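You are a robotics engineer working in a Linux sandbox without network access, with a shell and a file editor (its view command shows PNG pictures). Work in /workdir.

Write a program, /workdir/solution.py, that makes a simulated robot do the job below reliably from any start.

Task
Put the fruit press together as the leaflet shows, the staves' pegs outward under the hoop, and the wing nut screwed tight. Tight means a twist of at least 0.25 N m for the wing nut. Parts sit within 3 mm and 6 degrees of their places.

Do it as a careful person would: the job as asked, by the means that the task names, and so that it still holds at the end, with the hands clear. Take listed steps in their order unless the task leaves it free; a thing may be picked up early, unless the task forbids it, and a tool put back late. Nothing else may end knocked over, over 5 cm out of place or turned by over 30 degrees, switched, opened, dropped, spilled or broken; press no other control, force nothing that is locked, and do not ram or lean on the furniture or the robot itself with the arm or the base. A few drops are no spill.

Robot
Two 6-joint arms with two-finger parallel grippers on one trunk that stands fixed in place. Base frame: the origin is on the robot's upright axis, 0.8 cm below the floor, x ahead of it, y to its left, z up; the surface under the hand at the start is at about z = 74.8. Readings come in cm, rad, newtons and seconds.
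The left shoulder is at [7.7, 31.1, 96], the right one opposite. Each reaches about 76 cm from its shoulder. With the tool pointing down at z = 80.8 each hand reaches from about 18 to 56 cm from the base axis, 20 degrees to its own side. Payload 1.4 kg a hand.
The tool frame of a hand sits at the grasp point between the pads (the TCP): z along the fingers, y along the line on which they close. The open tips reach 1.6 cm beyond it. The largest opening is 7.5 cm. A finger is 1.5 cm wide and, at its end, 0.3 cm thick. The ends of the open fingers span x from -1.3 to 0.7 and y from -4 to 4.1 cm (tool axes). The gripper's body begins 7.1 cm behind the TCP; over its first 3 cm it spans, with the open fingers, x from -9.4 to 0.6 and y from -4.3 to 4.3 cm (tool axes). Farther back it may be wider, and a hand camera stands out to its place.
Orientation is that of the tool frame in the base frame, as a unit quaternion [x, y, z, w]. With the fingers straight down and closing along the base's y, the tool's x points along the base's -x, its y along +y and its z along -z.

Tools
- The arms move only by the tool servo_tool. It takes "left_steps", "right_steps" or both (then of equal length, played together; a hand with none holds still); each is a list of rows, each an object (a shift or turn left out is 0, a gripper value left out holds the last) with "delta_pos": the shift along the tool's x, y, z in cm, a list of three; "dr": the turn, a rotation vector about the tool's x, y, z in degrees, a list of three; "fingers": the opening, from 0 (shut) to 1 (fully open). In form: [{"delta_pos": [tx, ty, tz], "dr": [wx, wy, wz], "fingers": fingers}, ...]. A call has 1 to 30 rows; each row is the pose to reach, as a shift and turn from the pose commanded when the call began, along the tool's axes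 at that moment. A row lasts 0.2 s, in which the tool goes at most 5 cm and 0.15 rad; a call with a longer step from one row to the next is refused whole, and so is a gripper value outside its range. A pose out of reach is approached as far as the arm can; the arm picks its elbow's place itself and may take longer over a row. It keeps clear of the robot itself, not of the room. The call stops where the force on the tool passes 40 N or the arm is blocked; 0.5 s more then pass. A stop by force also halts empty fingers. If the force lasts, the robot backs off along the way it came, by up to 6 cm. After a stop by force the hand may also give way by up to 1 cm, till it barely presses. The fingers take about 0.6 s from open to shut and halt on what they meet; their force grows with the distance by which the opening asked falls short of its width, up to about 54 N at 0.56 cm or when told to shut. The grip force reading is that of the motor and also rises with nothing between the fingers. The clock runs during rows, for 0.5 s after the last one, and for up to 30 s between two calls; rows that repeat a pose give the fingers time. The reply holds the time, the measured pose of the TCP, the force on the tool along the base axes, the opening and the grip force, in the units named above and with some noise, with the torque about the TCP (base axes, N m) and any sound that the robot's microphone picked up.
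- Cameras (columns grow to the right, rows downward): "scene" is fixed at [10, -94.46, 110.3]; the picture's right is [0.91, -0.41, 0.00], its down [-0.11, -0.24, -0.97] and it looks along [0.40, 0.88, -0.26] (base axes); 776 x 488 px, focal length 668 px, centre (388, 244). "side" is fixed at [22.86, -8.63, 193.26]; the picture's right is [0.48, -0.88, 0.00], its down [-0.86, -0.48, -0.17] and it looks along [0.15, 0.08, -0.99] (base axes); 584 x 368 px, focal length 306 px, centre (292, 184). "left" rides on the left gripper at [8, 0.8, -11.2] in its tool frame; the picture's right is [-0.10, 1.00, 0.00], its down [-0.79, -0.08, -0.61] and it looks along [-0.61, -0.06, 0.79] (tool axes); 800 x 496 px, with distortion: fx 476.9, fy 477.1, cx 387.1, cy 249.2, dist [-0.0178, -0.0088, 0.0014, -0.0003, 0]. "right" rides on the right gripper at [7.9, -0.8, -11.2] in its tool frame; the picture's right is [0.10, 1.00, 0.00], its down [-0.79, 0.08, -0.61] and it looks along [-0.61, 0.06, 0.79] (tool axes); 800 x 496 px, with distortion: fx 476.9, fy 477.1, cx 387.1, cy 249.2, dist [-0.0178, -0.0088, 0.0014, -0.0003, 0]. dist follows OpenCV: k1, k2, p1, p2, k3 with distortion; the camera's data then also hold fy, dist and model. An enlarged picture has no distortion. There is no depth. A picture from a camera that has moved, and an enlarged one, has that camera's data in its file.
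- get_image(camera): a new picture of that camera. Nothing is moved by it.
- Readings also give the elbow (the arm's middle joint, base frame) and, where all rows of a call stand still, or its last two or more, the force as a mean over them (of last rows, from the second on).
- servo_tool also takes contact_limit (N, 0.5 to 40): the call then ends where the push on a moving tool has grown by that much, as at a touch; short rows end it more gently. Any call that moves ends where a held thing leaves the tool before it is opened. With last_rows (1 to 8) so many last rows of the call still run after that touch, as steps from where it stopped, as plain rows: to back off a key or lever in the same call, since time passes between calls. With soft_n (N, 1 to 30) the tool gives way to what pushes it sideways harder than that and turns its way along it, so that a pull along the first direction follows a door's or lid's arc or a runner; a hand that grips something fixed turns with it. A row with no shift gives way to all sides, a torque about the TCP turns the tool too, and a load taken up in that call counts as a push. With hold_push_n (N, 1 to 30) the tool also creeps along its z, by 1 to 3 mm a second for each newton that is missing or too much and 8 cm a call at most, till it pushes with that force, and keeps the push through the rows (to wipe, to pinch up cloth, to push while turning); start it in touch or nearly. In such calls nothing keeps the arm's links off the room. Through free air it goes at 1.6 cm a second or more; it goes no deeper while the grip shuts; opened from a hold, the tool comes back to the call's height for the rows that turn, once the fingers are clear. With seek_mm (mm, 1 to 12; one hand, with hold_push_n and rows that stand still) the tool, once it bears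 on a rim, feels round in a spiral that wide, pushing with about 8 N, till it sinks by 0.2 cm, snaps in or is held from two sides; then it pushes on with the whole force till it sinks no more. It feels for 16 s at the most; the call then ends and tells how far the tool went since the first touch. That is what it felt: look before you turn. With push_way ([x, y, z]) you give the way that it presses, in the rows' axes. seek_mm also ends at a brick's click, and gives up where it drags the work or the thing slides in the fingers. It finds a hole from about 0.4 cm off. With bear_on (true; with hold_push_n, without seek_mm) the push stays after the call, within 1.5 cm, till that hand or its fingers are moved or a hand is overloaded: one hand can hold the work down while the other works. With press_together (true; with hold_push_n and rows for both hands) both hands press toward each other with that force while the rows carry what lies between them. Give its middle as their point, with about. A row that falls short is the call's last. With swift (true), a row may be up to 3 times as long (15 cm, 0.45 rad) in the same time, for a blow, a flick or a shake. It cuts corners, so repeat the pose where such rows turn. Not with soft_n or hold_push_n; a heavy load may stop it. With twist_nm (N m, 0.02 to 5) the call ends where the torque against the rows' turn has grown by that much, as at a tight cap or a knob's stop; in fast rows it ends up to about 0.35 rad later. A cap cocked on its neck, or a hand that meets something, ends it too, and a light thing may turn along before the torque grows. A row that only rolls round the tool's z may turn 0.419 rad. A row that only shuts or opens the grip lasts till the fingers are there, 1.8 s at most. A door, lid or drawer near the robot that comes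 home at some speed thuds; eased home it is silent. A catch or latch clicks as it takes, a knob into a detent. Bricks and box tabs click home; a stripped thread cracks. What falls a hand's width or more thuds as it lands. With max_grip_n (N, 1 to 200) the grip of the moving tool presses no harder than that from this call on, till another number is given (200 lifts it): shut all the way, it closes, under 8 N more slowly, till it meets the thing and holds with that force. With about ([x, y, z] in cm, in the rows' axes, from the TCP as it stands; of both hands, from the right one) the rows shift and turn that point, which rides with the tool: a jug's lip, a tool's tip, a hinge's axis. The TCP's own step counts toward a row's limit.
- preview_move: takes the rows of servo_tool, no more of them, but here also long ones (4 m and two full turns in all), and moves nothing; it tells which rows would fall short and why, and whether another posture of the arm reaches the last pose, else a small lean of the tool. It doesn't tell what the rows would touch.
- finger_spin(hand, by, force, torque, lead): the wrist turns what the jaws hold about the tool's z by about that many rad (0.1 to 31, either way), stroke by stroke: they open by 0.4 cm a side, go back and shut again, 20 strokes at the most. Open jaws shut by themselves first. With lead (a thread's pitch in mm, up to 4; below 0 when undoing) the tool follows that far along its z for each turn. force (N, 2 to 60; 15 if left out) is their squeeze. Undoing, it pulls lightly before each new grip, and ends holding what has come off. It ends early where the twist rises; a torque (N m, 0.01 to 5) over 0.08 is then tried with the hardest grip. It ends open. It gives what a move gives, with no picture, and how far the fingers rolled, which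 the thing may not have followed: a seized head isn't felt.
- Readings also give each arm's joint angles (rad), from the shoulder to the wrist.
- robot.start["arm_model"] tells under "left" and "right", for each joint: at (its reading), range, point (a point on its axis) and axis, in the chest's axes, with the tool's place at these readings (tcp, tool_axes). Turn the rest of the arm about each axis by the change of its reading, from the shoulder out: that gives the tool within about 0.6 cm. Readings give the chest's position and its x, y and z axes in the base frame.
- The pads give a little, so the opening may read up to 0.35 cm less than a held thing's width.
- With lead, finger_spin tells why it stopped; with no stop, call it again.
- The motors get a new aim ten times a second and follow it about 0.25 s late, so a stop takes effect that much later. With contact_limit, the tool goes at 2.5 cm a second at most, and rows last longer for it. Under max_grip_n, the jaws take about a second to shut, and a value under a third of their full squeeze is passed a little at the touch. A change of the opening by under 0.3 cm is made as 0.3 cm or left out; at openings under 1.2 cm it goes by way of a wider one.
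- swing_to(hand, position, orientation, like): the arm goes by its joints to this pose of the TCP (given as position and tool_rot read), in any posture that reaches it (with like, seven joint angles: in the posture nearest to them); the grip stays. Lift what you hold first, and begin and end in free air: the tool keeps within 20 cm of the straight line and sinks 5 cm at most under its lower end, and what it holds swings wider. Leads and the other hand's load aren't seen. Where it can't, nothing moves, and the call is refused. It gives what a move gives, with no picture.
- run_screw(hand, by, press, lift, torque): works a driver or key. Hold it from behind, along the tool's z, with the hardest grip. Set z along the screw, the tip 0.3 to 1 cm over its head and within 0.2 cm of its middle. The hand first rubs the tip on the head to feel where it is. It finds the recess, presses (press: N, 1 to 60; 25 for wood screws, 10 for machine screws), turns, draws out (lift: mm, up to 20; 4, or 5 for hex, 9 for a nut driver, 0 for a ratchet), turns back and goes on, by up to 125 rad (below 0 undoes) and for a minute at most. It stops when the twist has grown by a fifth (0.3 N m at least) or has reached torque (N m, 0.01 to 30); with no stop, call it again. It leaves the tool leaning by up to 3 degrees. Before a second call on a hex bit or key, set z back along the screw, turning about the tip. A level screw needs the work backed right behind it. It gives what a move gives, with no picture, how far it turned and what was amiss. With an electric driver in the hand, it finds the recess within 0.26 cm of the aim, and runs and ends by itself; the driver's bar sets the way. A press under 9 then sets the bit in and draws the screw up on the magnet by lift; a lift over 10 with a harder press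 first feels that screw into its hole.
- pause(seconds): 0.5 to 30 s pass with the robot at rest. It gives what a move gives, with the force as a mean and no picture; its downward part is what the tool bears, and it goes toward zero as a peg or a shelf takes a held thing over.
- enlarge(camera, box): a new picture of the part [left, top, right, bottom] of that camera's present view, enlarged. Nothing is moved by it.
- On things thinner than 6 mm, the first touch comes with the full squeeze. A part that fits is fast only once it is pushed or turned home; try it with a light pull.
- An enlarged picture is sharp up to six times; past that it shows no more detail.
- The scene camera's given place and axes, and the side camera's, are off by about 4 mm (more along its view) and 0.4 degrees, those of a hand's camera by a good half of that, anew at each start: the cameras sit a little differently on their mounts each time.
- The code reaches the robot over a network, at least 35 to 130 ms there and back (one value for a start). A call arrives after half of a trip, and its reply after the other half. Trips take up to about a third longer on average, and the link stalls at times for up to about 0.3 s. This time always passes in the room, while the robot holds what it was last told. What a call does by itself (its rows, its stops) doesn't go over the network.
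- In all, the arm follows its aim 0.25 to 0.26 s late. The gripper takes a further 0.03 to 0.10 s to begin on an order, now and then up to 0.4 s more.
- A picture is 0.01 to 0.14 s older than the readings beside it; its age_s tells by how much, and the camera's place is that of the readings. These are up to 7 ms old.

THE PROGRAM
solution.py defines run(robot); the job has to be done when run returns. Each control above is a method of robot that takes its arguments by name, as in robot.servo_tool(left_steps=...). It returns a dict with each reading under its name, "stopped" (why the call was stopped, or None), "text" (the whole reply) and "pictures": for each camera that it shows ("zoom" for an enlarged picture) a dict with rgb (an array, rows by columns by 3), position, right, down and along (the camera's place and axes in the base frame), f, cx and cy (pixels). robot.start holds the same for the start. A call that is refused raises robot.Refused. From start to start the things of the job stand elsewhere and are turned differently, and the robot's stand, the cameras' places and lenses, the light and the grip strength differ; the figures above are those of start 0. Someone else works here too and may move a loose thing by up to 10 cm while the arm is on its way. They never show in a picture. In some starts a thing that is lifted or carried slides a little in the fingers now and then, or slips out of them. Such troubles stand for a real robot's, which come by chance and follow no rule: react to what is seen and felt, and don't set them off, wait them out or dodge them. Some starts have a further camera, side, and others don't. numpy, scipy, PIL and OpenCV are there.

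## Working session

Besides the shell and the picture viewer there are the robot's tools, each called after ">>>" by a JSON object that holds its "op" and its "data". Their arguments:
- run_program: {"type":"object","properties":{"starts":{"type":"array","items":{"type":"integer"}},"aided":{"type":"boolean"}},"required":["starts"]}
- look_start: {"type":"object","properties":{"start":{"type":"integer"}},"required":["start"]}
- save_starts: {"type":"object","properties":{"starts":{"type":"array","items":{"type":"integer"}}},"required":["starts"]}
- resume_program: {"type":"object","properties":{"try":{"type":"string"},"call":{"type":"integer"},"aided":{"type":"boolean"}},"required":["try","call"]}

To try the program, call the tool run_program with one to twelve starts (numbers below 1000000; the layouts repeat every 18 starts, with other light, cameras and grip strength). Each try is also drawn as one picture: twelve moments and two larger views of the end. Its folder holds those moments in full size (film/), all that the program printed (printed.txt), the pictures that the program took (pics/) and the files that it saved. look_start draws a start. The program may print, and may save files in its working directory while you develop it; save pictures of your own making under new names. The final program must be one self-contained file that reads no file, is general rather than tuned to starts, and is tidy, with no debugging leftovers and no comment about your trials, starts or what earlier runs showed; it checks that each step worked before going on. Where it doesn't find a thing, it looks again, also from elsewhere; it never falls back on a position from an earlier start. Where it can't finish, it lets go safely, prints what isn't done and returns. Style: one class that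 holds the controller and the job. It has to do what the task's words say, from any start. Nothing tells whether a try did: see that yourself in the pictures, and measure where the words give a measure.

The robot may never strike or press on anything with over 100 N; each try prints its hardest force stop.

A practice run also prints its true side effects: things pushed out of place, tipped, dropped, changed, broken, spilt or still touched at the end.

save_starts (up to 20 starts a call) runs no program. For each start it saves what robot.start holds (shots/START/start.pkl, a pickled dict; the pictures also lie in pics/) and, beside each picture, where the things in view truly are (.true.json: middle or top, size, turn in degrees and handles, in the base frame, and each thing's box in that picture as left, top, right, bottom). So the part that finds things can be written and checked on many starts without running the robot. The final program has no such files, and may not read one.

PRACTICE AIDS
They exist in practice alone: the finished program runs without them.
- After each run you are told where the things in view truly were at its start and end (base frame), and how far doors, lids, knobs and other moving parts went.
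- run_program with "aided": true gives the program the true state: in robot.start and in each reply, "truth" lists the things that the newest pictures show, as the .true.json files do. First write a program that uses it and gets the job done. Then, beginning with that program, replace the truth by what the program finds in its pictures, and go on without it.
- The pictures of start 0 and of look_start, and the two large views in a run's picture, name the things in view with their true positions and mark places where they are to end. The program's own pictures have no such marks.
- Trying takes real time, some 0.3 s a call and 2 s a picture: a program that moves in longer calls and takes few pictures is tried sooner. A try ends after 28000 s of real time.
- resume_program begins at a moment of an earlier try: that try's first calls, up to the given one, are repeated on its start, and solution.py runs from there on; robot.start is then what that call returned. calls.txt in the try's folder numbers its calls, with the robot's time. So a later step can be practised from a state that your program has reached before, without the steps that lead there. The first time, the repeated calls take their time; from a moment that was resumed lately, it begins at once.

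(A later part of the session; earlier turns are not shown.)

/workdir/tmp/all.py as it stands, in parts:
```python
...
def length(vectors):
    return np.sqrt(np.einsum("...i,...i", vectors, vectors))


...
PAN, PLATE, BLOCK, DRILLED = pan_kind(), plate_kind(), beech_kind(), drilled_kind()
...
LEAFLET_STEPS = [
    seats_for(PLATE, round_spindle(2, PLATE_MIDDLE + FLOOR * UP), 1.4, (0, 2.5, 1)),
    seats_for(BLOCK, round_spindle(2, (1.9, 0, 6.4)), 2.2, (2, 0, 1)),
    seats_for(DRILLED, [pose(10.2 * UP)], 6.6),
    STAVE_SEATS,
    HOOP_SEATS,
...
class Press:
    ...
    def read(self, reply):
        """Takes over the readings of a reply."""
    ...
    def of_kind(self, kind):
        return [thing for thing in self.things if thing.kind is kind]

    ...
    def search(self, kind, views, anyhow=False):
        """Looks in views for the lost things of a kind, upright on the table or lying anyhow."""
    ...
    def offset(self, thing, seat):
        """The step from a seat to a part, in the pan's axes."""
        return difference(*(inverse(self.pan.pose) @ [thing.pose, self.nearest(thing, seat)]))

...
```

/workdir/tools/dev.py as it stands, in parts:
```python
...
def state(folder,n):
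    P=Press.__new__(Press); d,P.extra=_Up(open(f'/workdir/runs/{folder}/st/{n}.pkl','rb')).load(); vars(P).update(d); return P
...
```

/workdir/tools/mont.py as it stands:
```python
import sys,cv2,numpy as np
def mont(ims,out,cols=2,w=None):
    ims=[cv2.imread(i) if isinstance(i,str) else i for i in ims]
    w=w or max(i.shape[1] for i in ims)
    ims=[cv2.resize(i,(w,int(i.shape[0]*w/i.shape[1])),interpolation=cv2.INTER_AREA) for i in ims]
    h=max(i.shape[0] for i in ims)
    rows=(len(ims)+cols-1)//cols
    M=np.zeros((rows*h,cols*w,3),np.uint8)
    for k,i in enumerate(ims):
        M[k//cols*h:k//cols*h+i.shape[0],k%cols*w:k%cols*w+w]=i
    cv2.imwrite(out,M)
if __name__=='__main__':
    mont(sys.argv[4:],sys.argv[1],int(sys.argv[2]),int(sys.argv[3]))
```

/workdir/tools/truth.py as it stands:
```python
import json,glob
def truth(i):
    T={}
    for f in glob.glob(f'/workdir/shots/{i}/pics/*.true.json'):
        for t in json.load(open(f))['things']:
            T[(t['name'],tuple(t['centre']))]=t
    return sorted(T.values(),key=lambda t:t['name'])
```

>>> {"op": "run_program", "data": {"starts": [234,235,236,237,238,239,240,241,242,243,244,245]}}

```text
start 234: the program ran to its end; ended at 1569 s after 934 calls; force stops 0; side effects: none; picture: runs/054_start234/film.png
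truly, at the start (base frame, cm): press pan middle [45.4, -2.7, 81.2], turned 3.0 degrees; oak stave middle [47.9, 25.9, 78.7], turned -79.0 degrees; oak stave middle [32.5, 25.3, 78.7], turned -13.0 degrees; oak stave middle [67.3, 15.9, 78.7], turned 139.0 degrees; oak stave middle [56.7, 14.4, 78.7], turned 73.0 degrees; oak stave middle [31.4, 13.0, 78.7], turned -87.0 degrees; oak stave middle [43.1, 31.0, 79.1], turned -87.0 degrees; oak stave middle [34.9, 47.2, 78.7], turned -78.0 degrees; oak stave middle [44.2, 46.2, 78.7], turned -19.0 degrees; steel hoop middle [71.3, 30.6, 74.5], turned -83.0 degrees; half plate middle [38.7, -21.2, 75.5], turned 130.0 degrees; beech block middle [77.1, -32.5, 75.7], turned 91.0 degrees; half plate middle [34.0, -38.0, 75.5], turned 112.0 degrees; beech block middle [46.3, -34.9, 75.7], turned 174.0 degrees; drilled block middle [51.2, -22.6, 75.5], turned 41.0 degrees; iron disc middle [64.3, -45.9, 74.3], turned 90.0 degrees
truly, at the end (base frame, cm): press pan middle [39.7, -8.4, 81.2], turned -17.0 degrees; oak stave middle [46.1, -9.0, 81.7], turned 73.0 degrees; oak stave middle [34.4, -10.1, 81.7], turned -63.0 degrees; oak stave middle [34.0, -5.3, 81.7], turned -108.0 degrees; oak stave middle [43.0, -12.7, 81.7], turned 28.0 degrees; oak stave middle [42.0, -1.2, 81.7], turned 163.0 degrees; oak stave middle [37.2, -1.6, 81.7], turned -153.0 degrees; oak stave middle [45.6, -4.3, 81.7], turned 118.0 degrees; oak stave middle [38.2, -13.2, 81.7], turned -17.0 degrees; steel hoop middle [40.0, -7.2, 84.7], turned -17.0 degrees; half plate middle [39.3, -9.5, 78.5], turned 163.0 degrees; beech block middle [38.2, -6.6, 80.1], turned 163.0 degrees; half plate middle [40.8, -4.6, 78.5], turned -17.0 degrees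; beech block middle [41.9, -7.6, 80.1], turned 163.0 degrees; drilled block middle [40.0, -7.1, 83.9], turned -18.0 degrees; iron disc middle [40.1, -7.2, 86.3], turned 110.0 degrees
[1017|620|299] nudge hoop [-4.2 -4.   0.  -0.  -0.   1.3] [-0.19  1.25  0.92  0.35  1.64  1.63]
[1058|631|300] LOOK FOR hoop [67. 27.  0.] 0
[1561|931|394] nut [-0.01  0.02 14.69  0.41  0.28 10.  ] True
The press is put together and tight.
[1568|934|394] END real 2193 cpu 140

start 235: the program ran to its end; ended at 1574 s after 961 calls; force stops 0; side effects: none; picture: runs/054_start235/film.png
truly, at the start (base frame, cm): press pan middle [52.9, -8.0, 81.1], turned -95.0 degrees; oak stave middle [44.1, 41.5, 78.6], turned -118.0 degrees; oak stave middle [35.9, 8.7, 78.6], turned 140.0 degrees; oak stave middle [51.2, 26.6, 78.6], turned -92.0 degrees; oak stave middle [36.6, -13.3, 78.6], turned 0.0 degrees; oak stave middle [52.4, 14.7, 78.6], turned -47.0 degrees; oak stave middle [41.2, 33.1, 78.6], turned -14.0 degrees; oak stave middle [49.1, 35.8, 78.6], turned 125.0 degrees; oak stave middle [37.8, -0.4, 78.6], turned -115.0 degrees; steel hoop middle [69.6, 18.5, 74.4], turned 71.0 degrees; half plate middle [42.2, -46.0, 75.4], turned -81.0 degrees; beech block middle [63.2, -60.7, 75.6], turned 25.0 degrees; half plate middle [56.5, -45.9, 75.4], turned -83.0 degrees; beech block middle [47.5, -36.1, 75.6], turned -115.0 degrees; drilled block middle [69.2, -46.7, 75.4], turned -82.0 degrees; iron disc middle [48.7, -27.0, 74.2], turned 97.0 degrees
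truly, at the end (base frame, cm): press pan middle [41.0, -10.3, 81.1], turned -70.0 degrees; oak stave middle [40.1, -3.8, 81.6], turned -160.0 degrees; oak stave middle [44.9, -4.1, 81.6], turned 155.0 degrees; oak stave middle [36.5, -7.1, 81.6], turned -115.0 degrees; oak stave middle [48.0, -12.5, 81.6], turned 65.0 degrees; oak stave middle [39.6, -15.5, 81.6], turned -25.0 degrees; oak stave middle [36.4, -12.0, 81.6], turned -70.0 degrees; oak stave middle [44.3, -15.5, 81.6], turned 20.0 degrees; oak stave middle [48.2, -7.7, 81.6], turned 110.0 degrees; steel hoop middle [42.2, -9.8, 84.5], turned -70.0 degrees; half plate middle [44.7, -8.9, 78.4], turned -70.0 degrees; beech block middle [42.9, -11.7, 80.0], turned 110.0 degrees; half plate middle [39.9, -10.6, 78.4], turned 110.0 degrees; beech block middle [41.6, -8.0, 80.0], turned -70.0 degrees; drilled block middle [42.3, -9.7, 83.8], turned 110.0 degrees; iron disc middle [42.2, -9.8, 86.2], turned -151.0 degrees
[232|130|127] MISSED pan
[497|299|184] nudge drilled block [ 1.2  0.6  0.  -0.  -0.   0.7] [-0.48  1.21  1.29 -0.43  1.12  0.8 ]
[525|307|185] LOOK FOR drilled block [ 70. -46.   1.] 0
[561|325|196] SLIPPED wing nut [ 61.4 -25.7   6.1]
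[561|325|196] LOOK FOR wing nut [ 61. -26.   2.] 0
[1055|668|318] nudge hoop [-3.1  4.9  0.  -0.   0.  -1.3] [ 0.36  1.23  0.98  0.35  1.49 -1.65]
[1094|678|319] LOOK FOR hoop [66. 23.  0.] 0
[1569|959|410] nut [  0.02  -0.01  14.68   0.16   0.23 130.09] True
The press is put together and tight.
[1573|961|410] END real 2111 cpu 159

start 236: the program ran to its end; ended at 1412 s after 916 calls; force stops 0; side effects: none; picture: runs/054_start236/film.png
truly, at the start (base frame, cm): press pan middle [44.9, -10.8, 82.0], turned -92.0 degrees; oak stave middle [47.5, 6.6, 79.5], turned -147.0 degrees; oak stave middle [26.2, 30.8, 79.5], turned -123.0 degrees; oak stave middle [33.6, 38.2, 79.5], turned 146.0 degrees; oak stave middle [29.9, -9.2, 79.5], turned 25.0 degrees; oak stave middle [28.0, 20.0, 79.5], turned 51.0 degrees; oak stave middle [46.6, 36.9, 79.5], turned -79.0 degrees; oak stave middle [29.7, 2.3, 79.5], turned -152.0 degrees; oak stave middle [58.0, 9.1, 79.5], turned 26.0 degrees; steel hoop middle [57.5, 24.3, 75.3], turned -86.0 degrees; half plate middle [29.9, -40.8, 76.4], turned -22.0 degrees; beech block middle [52.7, -46.6, 76.5], turned 84.0 degrees; half plate middle [30.2, -55.2, 76.4], turned 106.0 degrees; beech block middle [59.7, -18.3, 76.5], turned -23.0 degrees; drilled block middle [41.2, -54.6, 76.3], turned -34.0 degrees; iron disc middle [43.4, -30.4, 75.1], turned 128.0 degrees
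truly, at the end (base frame, cm): press pan middle [38.7, -9.1, 82.0], turned -94.0 degrees; oak stave middle [40.4, -3.0, 82.5], turned 176.0 degrees; oak stave middle [35.8, -4.4, 82.5], turned -139.0 degrees; oak stave middle [39.6, -15.5, 82.5], turned -3.0 degrees; oak stave middle [46.3, -9.7, 82.5], turned 86.0 degrees; oak stave middle [44.1, -13.9, 82.6], turned 41.0 degrees; oak stave middle [35.3, -13.3, 82.5], turned -49.0 degrees; oak stave middle [44.8, -5.1, 82.5], turned 131.0 degrees; oak stave middle [33.7, -8.8, 82.5], turned -94.0 degrees; steel hoop middle [39.9, -9.2, 85.6], turned -95.0 degrees; half plate middle [37.6, -9.0, 79.3], turned 86.0 degrees; beech block middle [40.2, -7.3, 80.9], turned 86.0 degrees; half plate middle [42.7, -9.4, 79.3], turned -94.0 degrees; beech block middle [39.8, -11.1, 80.9], turned -93.0 degrees; drilled block middle [40.0, -9.3, 84.7], turned 86.0 degrees; iron disc middle [40.0, -9.3, 87.1], turned -152.0 degrees
[627|406|233] STOPPED None ['right hand out of reach, approached as far as the arm can: row 4 (row 4: the arm 
[1408|914|402] nut [  0.    -0.    14.69  -0.03   0.22 167.21] True
The press is put together and tight.
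[1412|916|402] END real 2121 cpu 129

start 237: the program ran to its end; ended at 1385 s after 874 calls; force stops 0; side effects: none; picture: runs/054_start237/film.png
truly, at the start (base frame, cm): press pan middle [47.8, 4.8, 82.1], turned -92.0 degrees; oak stave middle [59.7, 52.4, 79.6], turned 10.0 degrees; oak stave middle [30.1, 53.8, 79.6], turned -41.0 degrees; oak stave middle [30.1, -3.5, 79.6], turned -10.0 degrees; oak stave middle [29.5, 10.6, 79.6], turned -139.0 degrees; oak stave middle [41.8, 44.5, 80.0], turned -92.0 degrees; oak stave middle [39.4, 52.6, 79.6], turned 94.0 degrees; oak stave middle [67.7, 4.9, 79.6], turned -100.0 degrees; oak stave middle [28.2, 23.6, 79.6], turned 161.0 degrees; steel hoop middle [59.9, 33.8, 75.4], turned -32.0 degrees; half plate middle [41.8, -14.1, 76.4], turned 51.0 degrees; beech block middle [52.5, -34.4, 76.6], turned 170.0 degrees; half plate middle [35.4, -37.3, 76.4], turned 48.0 degrees; beech block middle [54.8, -10.6, 76.6], turned 166.0 degrees; drilled block middle [64.4, -23.9, 76.4], turned 15.0 degrees; iron disc middle [66.5, -13.1, 75.2], turned -132.0 degrees
truly, at the end (base frame, cm): press pan middle [37.6, 9.1, 82.1], turned -82.0 degrees; oak stave middle [33.9, 13.1, 82.6], turned -128.0 degrees; oak stave middle [32.7, 8.4, 82.6], turned -82.0 degrees; oak stave middle [35.1, 4.2, 82.6], turned -37.0 degrees; oak stave middle [45.2, 10.1, 82.6], turned 98.0 degrees; oak stave middle [42.7, 14.2, 82.6], turned 143.0 degrees; oak stave middle [39.8, 3.1, 82.6], turned 8.0 degrees; oak stave middle [38.0, 15.6, 82.6], turned -172.0 degrees; oak stave middle [43.9, 5.4, 82.6], turned 53.0 degrees; steel hoop middle [38.9, 9.3, 85.6], turned -82.0 degrees; half plate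 middle [36.4, 8.9, 79.4], turned 98.0 degrees; beech block middle [39.2, 7.3, 81.0], turned 98.0 degrees; half plate middle [41.5, 9.6, 79.4], turned -82.0 degrees; beech block middle [38.5, 11.1, 81.0], turned 97.0 degrees; drilled block middle [38.9, 9.3, 84.8], turned 98.0 degrees; iron disc middle [38.9, 9.3, 87.2], turned -74.0 degrees
[127|90|122]   peg -0.26 3.65 -3.91
[321|178|147] SLIPPED half plate [ 42.1 -14.3   5.1]
[321|178|147] LOOK FOR half plate [ 42. -14.   2.] 0
[405|232|170] SLIPPED beech block [ 52.7 -34.4   5.9]
[405|232|170] LOOK FOR beech block [ 53. -34.   2.] 0
[935|602|306] LOOK FOR disc [ 67. -13.   0.] 1
[1380|873|385] nut [ -0.02   0.02  14.69  -0.45  -0.63 159.02] True
The press is put together and tight.
[1384|874|385] END real 1947 cpu 134

start 238: the program ran to its end; ended at 1496 s after 877 calls; force stops 0; side effects: none; picture: runs/054_start238/film.png
truly, at the start (base frame, cm): press pan middle [41.8, -4.9, 81.9], turned 95.0 degrees; oak stave middle [34.8, 41.6, 79.4], turned -97.0 degrees; oak stave middle [25.1, 29.7, 79.4], turned -154.0 degrees; oak stave middle [23.4, 14.6, 79.4], turned -34.0 degrees; oak stave middle [26.1, -11.1, 79.4], turned -28.0 degrees; oak stave middle [58.1, 14.3, 79.4], turned 161.0 degrees; oak stave middle [62.2, -4.1, 79.4], turned -56.0 degrees; oak stave middle [24.8, 1.7, 79.4], turned -80.0 degrees; oak stave middle [23.8, 20.4, 79.4], turned -83.0 degrees; steel hoop middle [50.9, 30.6, 75.2], turned 140.0 degrees; half plate middle [31.5, -34.8, 76.2], turned 106.0 degrees; beech block middle [60.2, -16.1, 76.4], turned -69.0 degrees; half plate middle [41.2, -52.5, 76.2], turned 121.0 degrees; beech block middle [36.7, -19.9, 76.4], turned -121.0 degrees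; drilled block middle [47.4, -20.7, 76.2], turned 148.0 degrees; iron disc middle [25.3, -23.1, 75.0], turned -179.0 degrees
truly, at the end (base frame, cm): press pan middle [36.3, -8.2, 81.9], turned 80.0 degrees; oak stave middle [38.6, -13.1, 82.4], turned 35.0 degrees; oak stave middle [28.7, -6.8, 82.4], turned -100.0 degrees; oak stave middle [36.1, -1.8, 82.4], turned 171.0 degrees; oak stave middle [41.1, -9.0, 82.4], turned 80.0 degrees; oak stave middle [33.8, -14.2, 82.4], turned -10.0 degrees; oak stave middle [29.8, -11.6, 82.4], turned -55.0 degrees; oak stave middle [40.1, -4.3, 82.4], turned 125.0 degrees; oak stave middle [31.4, -2.8, 82.4], turned -145.0 degrees; steel hoop middle [34.9, -8.0, 85.3], turned 79.0 degrees; half plate middle [32.6, -7.4, 79.2], turned 80.0 degrees; beech block middle [34.5, -9.9, 80.8], turned -100.0 degrees; half plate middle [37.5, -8.3, 79.2], turned -100.0 degrees; beech block middle [35.3, -6.0, 80.8], turned -100.0 degrees; drilled block middle [34.9, -7.9, 84.6], turned -100.0 degrees; iron disc middle [35.0, -8.0, 87.0], turned 120.0 degrees
[134|93|140]   peg -0.8 3.71 -4.51
[1060|637|326] LOOK FOR disc [ 26. -23.   0.] 1
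[1490|875|405] nut [ -0.01   0.01  14.69  -0.2   -0.48 127.52] True
The press is put together and tight.
[1495|877|405] END real 2147 cpu 153

start 239: the program ran to its end; ended at 1236 s after 745 calls; force stops 0; side effects: none; picture: runs/054_start239/film.png
truly, at the start (base frame, cm): press pan middle [47.2, -8.0, 80.5], turned -82.0 degrees; oak stave middle [29.2, 40.3, 78.0], turned -7.0 degrees; oak stave middle [30.3, 0.0, 78.0], turned -64.0 degrees; oak stave middle [28.2, 6.2, 78.0], turned -90.0 degrees; oak stave middle [23.3, 30.6, 78.0], turned 121.0 degrees; oak stave middle [51.8, 35.3, 78.0], turned 21.0 degrees; oak stave middle [24.3, 13.4, 78.0], turned 151.0 degrees; oak stave middle [53.8, 5.8, 78.0], turned 21.0 degrees; oak stave middle [31.4, -16.6, 78.0], turned -81.0 degrees; steel hoop middle [53.5, 20.4, 73.8], turned -95.0 degrees; half plate middle [37.5, -28.7, 74.9], turned 64.0 degrees; beech block middle [48.9, -37.5, 75.0], turned -25.0 degrees; half plate middle [33.9, -42.0, 74.9], turned 73.0 degrees; beech block middle [42.7, -53.7, 75.0], turned 27.0 degrees; drilled block middle [53.6, -24.2, 74.8], turned -6.0 degrees; iron disc middle [64.0, -25.9, 73.6], turned -103.0 degrees
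truly, at the end (base frame, cm): press pan middle [41.4, -8.5, 80.5], turned -87.0 degrees; oak stave middle [38.5, -13.1, 81.0], turned -42.0 degrees; oak stave middle [46.9, -3.8, 81.0], turned 138.0 degrees; oak stave middle [42.3, -2.0, 81.0], turned -177.0 degrees; oak stave middle [38.0, -4.1, 81.0], turned -132.0 degrees; oak stave middle [36.4, -8.8, 81.0], turned -87.0 degrees; oak stave middle [47.3, -12.7, 81.0], turned 48.0 degrees; oak stave middle [43.0, -14.6, 81.1], turned 3.0 degrees; oak stave middle [49.0, -8.1, 81.0], turned 93.0 degrees; steel hoop middle [42.7, -8.3, 84.0], turned -87.0 degrees; half plate middle [45.3, -8.2, 77.8], turned -87.0 degrees; beech block middle [42.6, -6.5, 79.4], turned -85.0 degrees; half plate middle [40.2, -8.5, 77.8], turned 93.0 degrees; beech block middle [42.7, -10.4, 79.4], turned 93.0 degrees; drilled block middle [42.6, -8.4, 83.2], turned 93.0 degrees; iron disc middle [42.7, -8.4, 85.6], turned -33.0 degrees
[276|149|147] LOOK FOR half plate [ 34. -42.   0.] 1
[1229|743|353] nut [  0.01  -0.    14.7   -0.26   0.12 -21.67] True
The press is put together and tight.
[1235|745|353] END real 1889 cpu 127

start 240: the program ran to its end; ended at 1547 s after 935 calls; force stops 0; side effects: none; picture: runs/054_start240/film.png
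truly, at the start (base frame, cm): press pan middle [35.0, -1.5, 81.8], turned -17.0 degrees; oak stave middle [24.1, 22.1, 79.3], turned 81.0 degrees; oak stave middle [38.3, 46.0, 79.3], turned -40.0 degrees; oak stave middle [57.5, 4.0, 79.3], turned -78.0 degrees; oak stave middle [27.3, 32.5, 79.3], turned -51.0 degrees; oak stave middle [53.6, 20.1, 79.3], turned 132.0 degrees; oak stave middle [52.1, 11.2, 79.3], turned 118.0 degrees; oak stave middle [60.0, 14.9, 79.3], turned 46.0 degrees; oak stave middle [45.8, 18.7, 79.3], turned -130.0 degrees; steel hoop middle [56.6, 37.8, 75.1], turned -99.0 degrees; half plate middle [56.1, -7.0, 76.1], turned 39.0 degrees; beech block middle [31.7, -19.3, 76.3], turned 59.0 degrees; half plate middle [33.5, -35.5, 76.1], turned -61.0 degrees; beech block middle [51.3, -17.9, 76.3], turned -130.0 degrees; drilled block middle [47.0, -42.5, 76.1], turned -33.0 degrees; iron disc middle [60.3, -18.8, 74.9], turned 169.0 degrees
truly, at the end (base frame, cm): press pan middle [33.7, 1.1, 81.8], turned -5.0 degrees; oak stave middle [38.6, 6.4, 82.3], turned 129.0 degrees; oak stave middle [29.0, -1.6, 82.3], turned -50.0 degrees; oak stave middle [27.6, 3.0, 82.3], turned -95.0 degrees; oak stave middle [33.3, -3.9, 82.3], turned -4.0 degrees; oak stave middle [40.1, 1.8, 82.3], turned 86.0 degrees; oak stave middle [34.4, 8.6, 82.3], turned 175.0 degrees; oak stave middle [29.8, 7.2, 82.3], turned -140.0 degrees; oak stave middle [37.9, -2.4, 82.3], turned 41.0 degrees; steel hoop middle [33.8, 2.4, 85.3], turned -6.0 degrees; half plate middle [33.6, -0.1, 79.1], turned 175.0 degrees; beech block middle [35.7, 2.4, 80.7], turned 175.0 degrees; half plate middle [34.1, 4.9, 79.1], turned -5.0 degrees; beech block middle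 [32.0, 2.7, 80.7], turned -4.0 degrees; drilled block middle [33.9, 2.4, 84.5], turned -5.0 degrees; iron disc middle [33.9, 2.3, 86.9], turned 151.0 degrees
[520|294|207] LOOK FOR drilled block [ 47. -42.   1.] 2
[1541|933|410] nut [  -0.01    0.03   14.7    -0.21    0.35 -139.08] True
The press is put together and tight.
[1546|935|410] END real 2375 cpu 139

start 241: the program ran to its end; ended at 1293 s after 804 calls; force stops 0; side effects: none; picture: runs/054_start241/film.png
truly, at the start (base frame, cm): press pan middle [43.7, -7.4, 81.4], turned 9.0 degrees; oak stave middle [26.5, 31.0, 78.9], turned -37.0 degrees; oak stave middle [39.8, 8.7, 78.9], turned 50.0 degrees; oak stave middle [28.3, -2.6, 78.9], turned 89.0 degrees; oak stave middle [51.2, 8.2, 78.9], turned 17.0 degrees; oak stave middle [25.7, 12.1, 78.9], turned -179.0 degrees; oak stave middle [62.5, -5.1, 78.9], turned 29.0 degrees; oak stave middle [44.3, 46.0, 78.9], turned 58.0 degrees; oak stave middle [61.3, 1.5, 78.9], turned 77.0 degrees; steel hoop middle [58.7, 28.0, 74.7], turned -3.0 degrees; half plate middle [41.9, -31.7, 75.8], turned 93.0 degrees; beech block middle [33.6, -38.2, 75.9], turned -88.0 degrees; half plate middle [34.4, -50.0, 75.8], turned 116.0 degrees; beech block middle [49.2, -50.6, 75.9], turned 23.0 degrees; drilled block middle [50.2, -37.2, 75.7], turned 105.0 degrees; iron disc middle [60.7, -35.6, 74.5], turned -138.0 degrees
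truly, at the end (base frame, cm): press pan middle [39.7, -7.9, 81.4], turned 6.0 degrees; oak stave middle [33.3, -7.3, 81.9], turned -84.0 degrees; oak stave middle [45.6, -5.9, 82.0], turned 96.0 degrees; oak stave middle [43.5, -1.7, 81.9], turned 140.0 degrees; oak stave middle [34.6, -2.7, 81.9], turned -129.0 degrees; oak stave middle [38.9, -0.3, 81.9], turned -174.0 degrees; oak stave middle [44.5, -10.5, 81.9], turned 52.0 degrees; oak stave middle [35.7, -11.5, 81.9], turned -39.0 degrees; oak stave middle [40.2, -12.8, 81.9], turned 6.0 degrees; steel hoop middle [39.5, -6.6, 84.9], turned 6.0 degrees; half plate middle [39.7, -9.1, 78.7], turned -174.0 degrees; beech block middle [41.6, -6.2, 80.3], turned 6.0 degrees; half plate middle [39.2, -4.0, 78.7], turned 7.0 degrees; beech block middle [37.5, -6.8, 80.3], turned -174.0 degrees; drilled block middle [39.5, -6.5, 84.1], turned -174.0 degrees; iron disc middle [39.5, -6.6, 86.5], turned -131.0 degrees
[131|93|130]   peg -0.52 0.86 -1.37
[381|232|178] SLIPPED drilled block [ 50.2 -37.    6.4]
[381|232|178] LOOK FOR drilled block [ 50. -37.   2.] 0
[1284|801|379] nut [-0.01  0.   14.68  0.4   0.01 68.14] True
The press is put together and tight.
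[1293|804|379] END real 1950 cpu 127

start 242: the program ran to its end; ended at 1484 s after 914 calls; force stops 0; side effects: none; picture: runs/054_start242/film.png
truly, at the start (base frame, cm): press pan middle [46.3, 0.8, 81.3], turned -87.0 degrees; oak stave middle [56.7, 16.9, 78.8], turned -84.0 degrees; oak stave middle [66.1, 25.1, 78.8], turned -40.0 degrees; oak stave middle [28.9, 29.1, 78.8], turned 109.0 degrees; oak stave middle [30.8, 8.3, 78.8], turned 173.0 degrees; oak stave middle [47.4, 15.9, 78.8], turned -40.0 degrees; oak stave middle [72.2, 31.0, 78.8], turned -96.0 degrees; oak stave middle [34.2, 51.1, 78.8], turned 154.0 degrees; oak stave middle [38.8, 17.7, 78.8], turned 163.0 degrees; steel hoop middle [49.3, 37.2, 74.6], turned 110.0 degrees; half plate middle [28.1, -2.2, 75.6], turned 131.0 degrees; beech block middle [39.6, -18.9, 75.8], turned 168.0 degrees; half plate middle [38.3, -34.8, 75.6], turned -87.0 degrees; beech block middle [61.6, -2.4, 75.8], turned 2.0 degrees; drilled block middle [52.9, -18.3, 75.6], turned -71.0 degrees; iron disc middle [58.4, -37.7, 74.4], turned 8.0 degrees
truly, at the end (base frame, cm): press pan middle [38.2, -4.7, 81.3], turned -103.0 degrees; oak stave middle [38.2, -10.9, 81.8], turned -13.0 degrees; oak stave middle [33.4, -3.6, 81.8], turned -103.0 degrees; oak stave middle [45.6, -6.4, 81.8], turned 77.0 degrees; oak stave middle [44.8, -1.7, 81.8], turned 122.0 degrees; oak stave middle [34.2, -8.3, 81.8], turned -58.0 degrees; oak stave middle [36.1, 0.3, 81.8], turned -148.0 degrees; oak stave middle [42.8, -10.3, 81.8], turned 33.0 degrees; oak stave middle [40.8, 1.2, 81.8], turned 168.0 degrees; steel hoop middle [39.5, -4.9, 84.8], turned -102.0 degrees; half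 plate middle [36.9, -4.4, 78.6], turned 78.0 degrees; beech block middle [39.9, -3.1, 80.2], turned 77.0 degrees; half plate middle [42.1, -5.6, 78.6], turned -102.0 degrees; beech block middle [39.0, -6.8, 80.2], turned 77.0 degrees; drilled block middle [39.4, -5.0, 84.0], turned 78.0 degrees; iron disc middle [39.4, -5.1, 86.4], turned -159.0 degrees
[241|138|143] MISSED pan
[250|143|145] LOOK FOR pan [47.  1.  0.] 0
[521|303|199] SLIPPED beech block [ 40.3 -25.    6.3]
[521|303|199] LOOK FOR beech block [ 40. -25.   2.] 0
[623|371|227] SLIPPED drilled block [ 52.6 -17.9   6.2]
[623|371|227] LOOK FOR drilled block [ 53. -18.   2.] 0
[1478|912|409] nut [  0.02   0.    14.7   -0.15   0.05 -50.56] True
The press is put together and tight.
[1484|914|409] END real 2161 cpu 159

start 243: the program ran to its end; ended at 1539 s after 972 calls; force stops 0; side effects: none; picture: runs/054_start243/film.png
truly, at the start (base frame, cm): press pan middle [47.6, -7.5, 81.5], turned -82.0 degrees; oak stave middle [27.6, 2.1, 79.0], turned 81.0 degrees; oak stave middle [56.0, 7.6, 79.0], turned -1.0 degrees; oak stave middle [57.5, 18.6, 79.0], turned 90.0 degrees; oak stave middle [47.9, 15.2, 79.0], turned 88.0 degrees; oak stave middle [40.2, 43.4, 79.0], turned -146.0 degrees; oak stave middle [25.0, 36.6, 79.0], turned -161.0 degrees; oak stave middle [26.7, 8.5, 79.0], turned 37.0 degrees; oak stave middle [41.0, 37.8, 79.0], turned -36.0 degrees; steel hoop middle [54.0, 33.9, 74.8], turned 101.0 degrees; half plate middle [31.4, -28.4, 75.8], turned 107.0 degrees; beech block middle [40.1, -30.7, 76.0], turned 170.0 degrees; half plate middle [43.3, -50.5, 75.8], turned -45.0 degrees; beech block middle [29.1, -10.6, 76.0], turned -161.0 degrees;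 drilled block middle [51.4, -24.3, 75.8], turned 180.0 degrees; iron disc middle [56.9, -33.3, 74.6], turned 15.0 degrees
truly, at the end (base frame, cm): press pan middle [36.0, -9.4, 81.5], turned -99.0 degrees; oak stave middle [43.6, -10.6, 82.0], turned 81.0 degrees; oak stave middle [31.2, -8.5, 82.0], turned -100.0 degrees; oak stave middle [36.3, -15.8, 82.0], turned -10.0 degrees; oak stave middle [41.1, -14.8, 82.0], turned 36.0 degrees; oak stave middle [38.3, -3.4, 82.0], turned 171.0 degrees; oak stave middle [33.7, -4.5, 82.0], turned -144.0 degrees; oak stave middle [42.4, -5.9, 82.0], turned 126.0 degrees; oak stave middle [32.2, -13.2, 82.0], turned -54.0 degrees; steel hoop middle [37.4, -9.7, 85.0], turned 80.0 degrees; half plate middle [34.8, -9.1, 78.8], turned 81.0 degrees; beech block middle [37.0, -11.4, 80.4], turned 81.0 degrees; half plate middle [39.8, -9.9, 78.8], turned -99.0 degrees; beech block middle [37.6, -7.7, 80.4], turned 81.0 degrees; drilled block middle [37.2, -9.6, 84.2], turned -99.0 degrees; iron disc middle [37.3, -9.5, 86.6], turned 87.0 degrees
[141|88|122]   peg -0.55 3.08 -3.63
[1534|970|421] nut [ -0.    -0.    14.69  -0.01   0.09 158.38] True
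The press is put together and tight.
[1539|972|421] END real 2288 cpu 141

start 244: the program ran to its end; ended at 1405 s after 881 calls; force stops 0; side effects: none; picture: runs/054_start244/film.png
truly, at the start (base frame, cm): press pan middle [34.2, -2.6, 80.6], turned -177.0 degrees; oak stave middle [28.2, 44.9, 78.1], turned 176.0 degrees; oak stave middle [45.2, 44.3, 78.1], turned 104.0 degrees; oak stave middle [47.4, 5.9, 78.1], turned -52.0 degrees; oak stave middle [24.1, 24.8, 78.1], turned 8.0 degrees; oak stave middle [37.5, 49.9, 78.1], turned 98.0 degrees; oak stave middle [60.2, 7.3, 78.1], turned -53.0 degrees; oak stave middle [25.1, 37.5, 78.1], turned 72.0 degrees; oak stave middle [21.2, 30.1, 78.1], turned -128.0 degrees; steel hoop middle [50.9, 22.8, 73.9], turned -102.0 degrees; half plate middle [33.8, -28.8, 74.9], turned -33.0 degrees; beech block middle [54.9, -15.3, 75.1], turned -20.0 degrees; half plate middle [33.5, -42.5, 74.9], turned -40.0 degrees; beech block middle [54.5, -5.8, 75.1], turned -53.0 degrees; drilled block middle [41.0, -18.5, 74.9], turned 19.0 degrees; iron disc middle [52.6, -30.8, 73.7], turned -91.0 degrees
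truly, at the end (base frame, cm): press pan middle [34.2, -2.6, 80.6], turned -177.0 degrees; oak stave middle [40.3, -3.6, 81.1], turned 93.0 degrees; oak stave middle [38.5, 0.8, 81.1], turned 138.0 degrees; oak stave middle [34.7, -10.2, 81.1], turned 4.0 degrees; oak stave middle [34.0, 2.4, 81.1], turned -177.0 degrees; oak stave middle [39.0, -8.0, 81.1], turned 48.0 degrees; oak stave middle [27.9, -4.2, 81.1], turned -87.0 degrees; oak stave middle [30.1, -8.6, 81.1], turned -42.0 degrees; oak stave middle [29.6, 0.3, 81.1], turned -132.0 degrees; steel hoop middle [34.2, -3.9, 84.1], turned 3.0 degrees; half plate middle [34.2, -1.3, 77.9], turned 4.0 degrees; beech block middle [36.2, -3.6, 79.5], turned 4.0 degrees; half plate middle [34.3, -6.4, 77.9], turned -176.0 degrees; beech block middle [32.3, -4.1, 79.5], turned 4.0 degrees; drilled block middle [34.2, -3.9, 83.3], turned 3.0 degrees; iron disc middle [34.3, -3.9, 85.7], turned -84.0 degrees
[1401|879|380] nut [  -0.01   -0.01   14.69    0.51   -0.38 -139.55] True
Not done: beech block.
[1405|881|380] END real 2080 cpu 114

start 245: the program ran to its end; ended at 1474 s after 943 calls; force stops 0; side effects: none; picture: runs/054_start245/film.png
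truly, at the start (base frame, cm): press pan middle [47.1, -8.6, 81.7], turned -11.0 degrees; oak stave middle [28.4, 40.1, 79.2], turned 54.0 degrees; oak stave middle [67.3, 4.6, 79.2], turned -93.0 degrees; oak stave middle [31.0, 7.0, 79.2], turned -38.0 degrees; oak stave middle [49.6, 46.0, 79.2], turned -85.0 degrees; oak stave middle [44.0, 42.9, 79.2], turned 109.0 degrees; oak stave middle [27.6, 33.0, 79.2], turned -44.0 degrees; oak stave middle [36.6, 49.0, 79.2], turned 166.0 degrees; oak stave middle [62.4, 0.6, 79.2], turned 122.0 degrees; steel hoop middle [57.3, 26.5, 75.0], turned -179.0 degrees; half plate middle [45.2, -32.2, 76.0], turned 3.0 degrees; beech block middle [70.4, -9.4, 76.2], turned 153.0 degrees; half plate middle [34.1, -36.0, 76.0], turned 91.0 degrees; beech block middle [43.8, -54.6, 76.2], turned -100.0 degrees; drilled block middle [72.6, -25.5, 76.0], turned 89.0 degrees; iron disc middle [66.3, -44.9, 74.8], turned -149.0 degrees
truly, at the end (base frame, cm): press pan middle [38.9, -9.0, 81.7], turned -15.0 degrees; oak stave middle [33.8, -10.9, 82.2], turned -60.0 degrees; oak stave middle [33.2, -6.1, 82.2], turned -105.0 degrees; oak stave middle [44.7, -4.6, 82.2], turned 120.0 degrees; oak stave middle [36.1, -2.3, 82.2], turned -150.0 degrees; oak stave middle [45.4, -9.4, 82.2], turned 75.0 degrees; oak stave middle [37.6, -13.8, 82.2], turned -15.0 degrees; oak stave middle [40.9, -1.7, 82.2], turned 165.0 degrees; oak stave middle [42.4, -13.3, 82.2], turned 30.0 degrees; steel hoop middle [39.3, -7.7, 85.2], turned 165.0 degrees; half plate middle [39.9, -5.3, 79.0], turned -15.0 degrees; beech block middle [37.3, -7.3, 80.6], turned 165.0 degrees; half plate middle [38.7, -10.2, 79.0], turned 165.0 degrees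; beech block middle [41.1, -8.3, 80.6], turned -15.0 degrees; drilled block middle [39.3, -7.9, 84.4], turned -16.0 degrees; iron disc middle [39.3, -7.7, 86.8], turned -132.0 degrees
[404|253|181] nudge drilled block [ 1.9 -1.5  0.   0.  -0.  -1.3] [ 0.24  1.12  1.47 -0.48  1.74 -1.42]
[429|260|182] LOOK FOR drilled block [ 74. -27.   1.] 0
[438|268|191] tow drilled block 7.2 [('r', [75.0, -28.0], 50, 4.804401559242532), ('r', [64.0, -28.0], 50, 4.8
[468|279|192] LOOK FOR drilled block [ 64. -29.   1.] 0
[1470|941|423] nut [  -0.     -0.     14.7    -0.28    0.21 -110.29] True
The press is put together and tight.
[1473|943|423] END real 2175 cpu 144
```

```bash
cd /workdir; ls runs/054_start244/film | head -20; ls runs/054_start244/pics | tail -3; for s in 244 241; do ./lg 054_start$s 170 | grep -B3 "LEFT beech"; done; cat > exp/x7.py <<'E'
from dev import *
import re
L=[];E=[]
for f in sorted(glob.glob('runs/04[3-9]*/log.txt')+glob.glob('runs/054*/log.txt')):
    folder=f.split('/')[1]; txt=open(f).read()
    left=[np.array(m.split(),float) for m in re.findall(r'LEFT beech block \[(.*?)\]',txt)]; L+=left
    m=re.search(r'CHECKPOINT end (\d+)',txt)
    if not m or not left: continue
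    P=state(folder,m.group(1))
    o=[min((P.offset(b,s) for s in LEAFLET_STEPS[1]),key=lambda o:length(o[:3]))[:3] for b in P.of_kind(BLOCK)]; E+=o
    print(folder,[round(length(l[:3]),2) for l in left],np.round(o,2).tolist(),[b.lost for b in P.of_kind(BLOCK)])
L=np.array(L); print(L.mean(0),L.std(0))
E
./py exp/x7.py | sed 's/np.float64//g'
```

```text
00_0s.png
01_41s.png
02_83s.png
03_134s.png
04_234s.png
05_328s.png
06_505s.png
07_697s.png
08_905s.png
09_1058s.png
10_1244s.png
11_1405s.png
935_zoom.png
936_zoom.json
936_zoom.png
[283|172|155]   in hand [-0.23 -0.02  0.01  0.46 -0.26  0.16]
[294|180|158]   try 0 aim [0. 0.] hover [ 0.02 -0.04  2.57] -> [-0.1  -0.01  1.55 -0.33  0.08 -0.11] [0.2, -0.3, 1.2]
[296|181|158]   down 0 [-0.08 -0.16 -0.02 -0.41  0.5   0.07] [0.0, -0.2, 2.2]
[300|187|161]   LEFT beech block [-0.05 -0.21 -0.03 -0.55  0.13  0.24]
--
[350|220|171]   try 0 aim [0. 0.] hover [-0.03  0.02  2.7 ] -> [-0.11 -0.07  2.11  0.31  1.1   0.13] [0.6, 2.3, 6.6]
[362|229|174]   try 1 aim [0.04 0.03] hover [-0.09 -0.08  2.72] -> [ 0.08 -0.14  1.56 -0.21  0.19  0.  ] [-0.9, -0.3, 2.6]
[364|230|174]   down 0 [ 0.07  0.14  0.01 -0.08  0.01  0.08] [-0.4, 0.7, 2.5]
[369|236|177]   LEFT beech block [ 0.12  0.13 -0.03 -0.17  0.3   0.29]
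[292|170|158]   in hand [ 0.08 -0.05 -0.04  0.76  0.19 -0.34]
[305|179|161]   try 0 aim [0. 0.] hover [ 0.11 -0.03  2.44] -> [ 0.09  0.04  1.33  0.28 -0.32 -0.11] [-1.3, -1.4, 1.2]
[307|180|161]   down 0 [ 0.18  0.12 -0.02  0.43 -0.65  0.05] [1.6, -0.5, 1.6]
[311|186|164]   LEFT beech block [ 0.16  0.16 -0.03  0.35 -0.74 -0.09]
--
[355|213|171]   in hand [-0.13 -0.04  0.17  0.52 -0.18 -0.27]
[361|219|174]   try 0 aim [0. 0.] hover [ 0.03 -0.01  2.61] -> [ 0.03  0.06  1.4   0.11  0.07 -0.05] [0.5, 0.6, 1.9]
[363|220|174]   down 0 [-0.12  0.01 -0.02 -0.22  0.09  0.19] [1.0, 0.1, 3.3]
[368|226|177]   LEFT beech block [-0.16  0.   -0.03  0.27 -0.49  0.25]
043_start217 [(0.18), (0.2)] [[0.17, -0.04, -0.05], [0.16, -0.1, -0.07]] [False, False]
043_start218 [(0.18), (0.29), (0.16)] [[0.07, -0.08, 0.07], [0.13, -0.04, -0.07]] [False, False]
043_start219 [(0.04), (0.23)] [[-0.13, -0.15, -0.06], [0.04, -0.04, -0.09]] [False, False]
043_start220 [(0.07), (0.12)] [[-0.0, 0.02, 0.01], [-0.07, 0.08, -0.04]] [False, False]
043_start222 [(0.07), (0.21)] [[0.1, 0.05, 0.05], [0.01, -0.28, 0.09]] [False, False]
043_start223 [(0.22), (0.25), (0.22)] [[0.11, 0.14, 0.04], [-0.19, -0.02, -0.02]] [False, False]
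043_start224 [(0.1), (0.2)] [[-0.23, -0.02, -0.09], [-0.24, 0.04, -0.08]] [False, False]
043_start225 [(0.16), (0.13)] [[-0.03, 0.18, -0.04], [0.05, -0.1, -0.1]] [False, False]
044_start226 [(0.3), (0.1), (0.08)] [[0.06, -0.07, 0.02], [0.05, 0.01, -0.05]] [False, False]
044_start228 [(0.14), (0.2)] [[-0.26, -0.06, 0.02], [0.18, 0.08, -0.18]] [False, False]
044_start229 [(0.21), (0.15)] [[-0.09, -0.09, -0.02], [-0.16, -0.16, -0.08]] [False, False]
044_start230 [(0.09), (0.19)] [[-0.01, 0.16, -0.05], [0.04, -0.02, 0.11]] [False, False]
044_start231 [(0.15), (0.2)] [[0.2, -0.04, -0.0], [-0.1, -0.07, -0.07]] [False, False]
044_start232 [(0.12), (0.08)] [[0.03, 0.11, -0.09], [-0.13, -0.01, -0.1]] [False, False]
044_start233 [(0.14), (0.15)] [[-0.11, -0.06, -0.06], [0.0, -0.1, -0.02]] [False, False]
049_start1 [(0.07), (0.23)] [[0.04, 0.0, -0.03], [0.16, -0.16, -0.01]] [False, False]
049_start17 [(0.17), (0.3), (0.26), (0.22)] [[-0.23, -0.01, -0.04], [-0.12, -0.13, 0.02]] [False, False]
049_start227 [(0.03), (0.09)] [[0.0, 0.07, -0.05], [0.0, -0.02, -0.05]] [False, False]
049_start400 [(0.07), (0.08)] [[0.02, -0.09, -0.05], [-0.05, 0.03, -0.03]] [False, False]
049_start406 [(0.04), (0.17)] [[-0.03, 0.17, -0.04], [-0.02, -0.03, -0.05]] [False, False]
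049_start416 [(0.1), (0.27), (0.25)] [[0.2, 0.08, -0.07], [-0.11, -0.01, -0.04]] [False, False]
054_start234 [(0.07), (0.11)] [[0.02, 0.14, -0.03], [-0.08, -0.0, -0.07]] [False, False]
054_start235 [(0.07), (0.14)] [[0.08, -0.07, 0.05], [-0.02, -0.03, 0.03]] [False, False]
054_start236 [(0.25), (0.05), (0.12)] [[-0.02, -0.07, -0.01], [0.0, 0.1, -0.01]] [False, False]
054_start237 [(0.09), (0.11)] [[-0.01, -0.11, -0.01], [0.04, 0.05, -0.06]] [False, False]
054_start238 [(0.04), (0.18)] [[0.01, 0.01, -0.05], [-0.13, 0.11, -0.03]] [False, False]
054_start239 [(0.11), (0.16)] [[0.09, -0.09, -0.01], [-0.02, 0.09, -0.08]] [False, False]
054_start240 [(0.19), (0.24), (0.18)] [[-0.01, 0.1, 0.01], [-0.06, 0.15, 0.03]] [False, False]
054_start241 [(0.23), (0.16)] [[-0.08, -0.03, 0.08], [0.13, 0.15, 0.02]] [False, False]
054_start242 [(0.08), (0.11)] [[-0.09, -0.01, -0.03], [-0.05, -0.01, -0.02]] [False, False]
054_start243 [(0.03), (0.06)] [[-0.0, -0.06, -0.05], [-0.04, 0.01, -0.08]] [False, False]
054_start244 [(0.22), (0.18)] [[-0.15, -0.18, -0.04], [0.24, 0.21, 0.05]] [False, False]
054_start245 [(0.06), (0.15)] [[-0.06, -0.09, -0.04], [-0.02, 0.01, -0.04]] [False, False]
[-0.018 -0.027 -0.023  0.056  0.182 -0.025] [0.118 0.109 0.014 0.327 0.695 0.247]
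```

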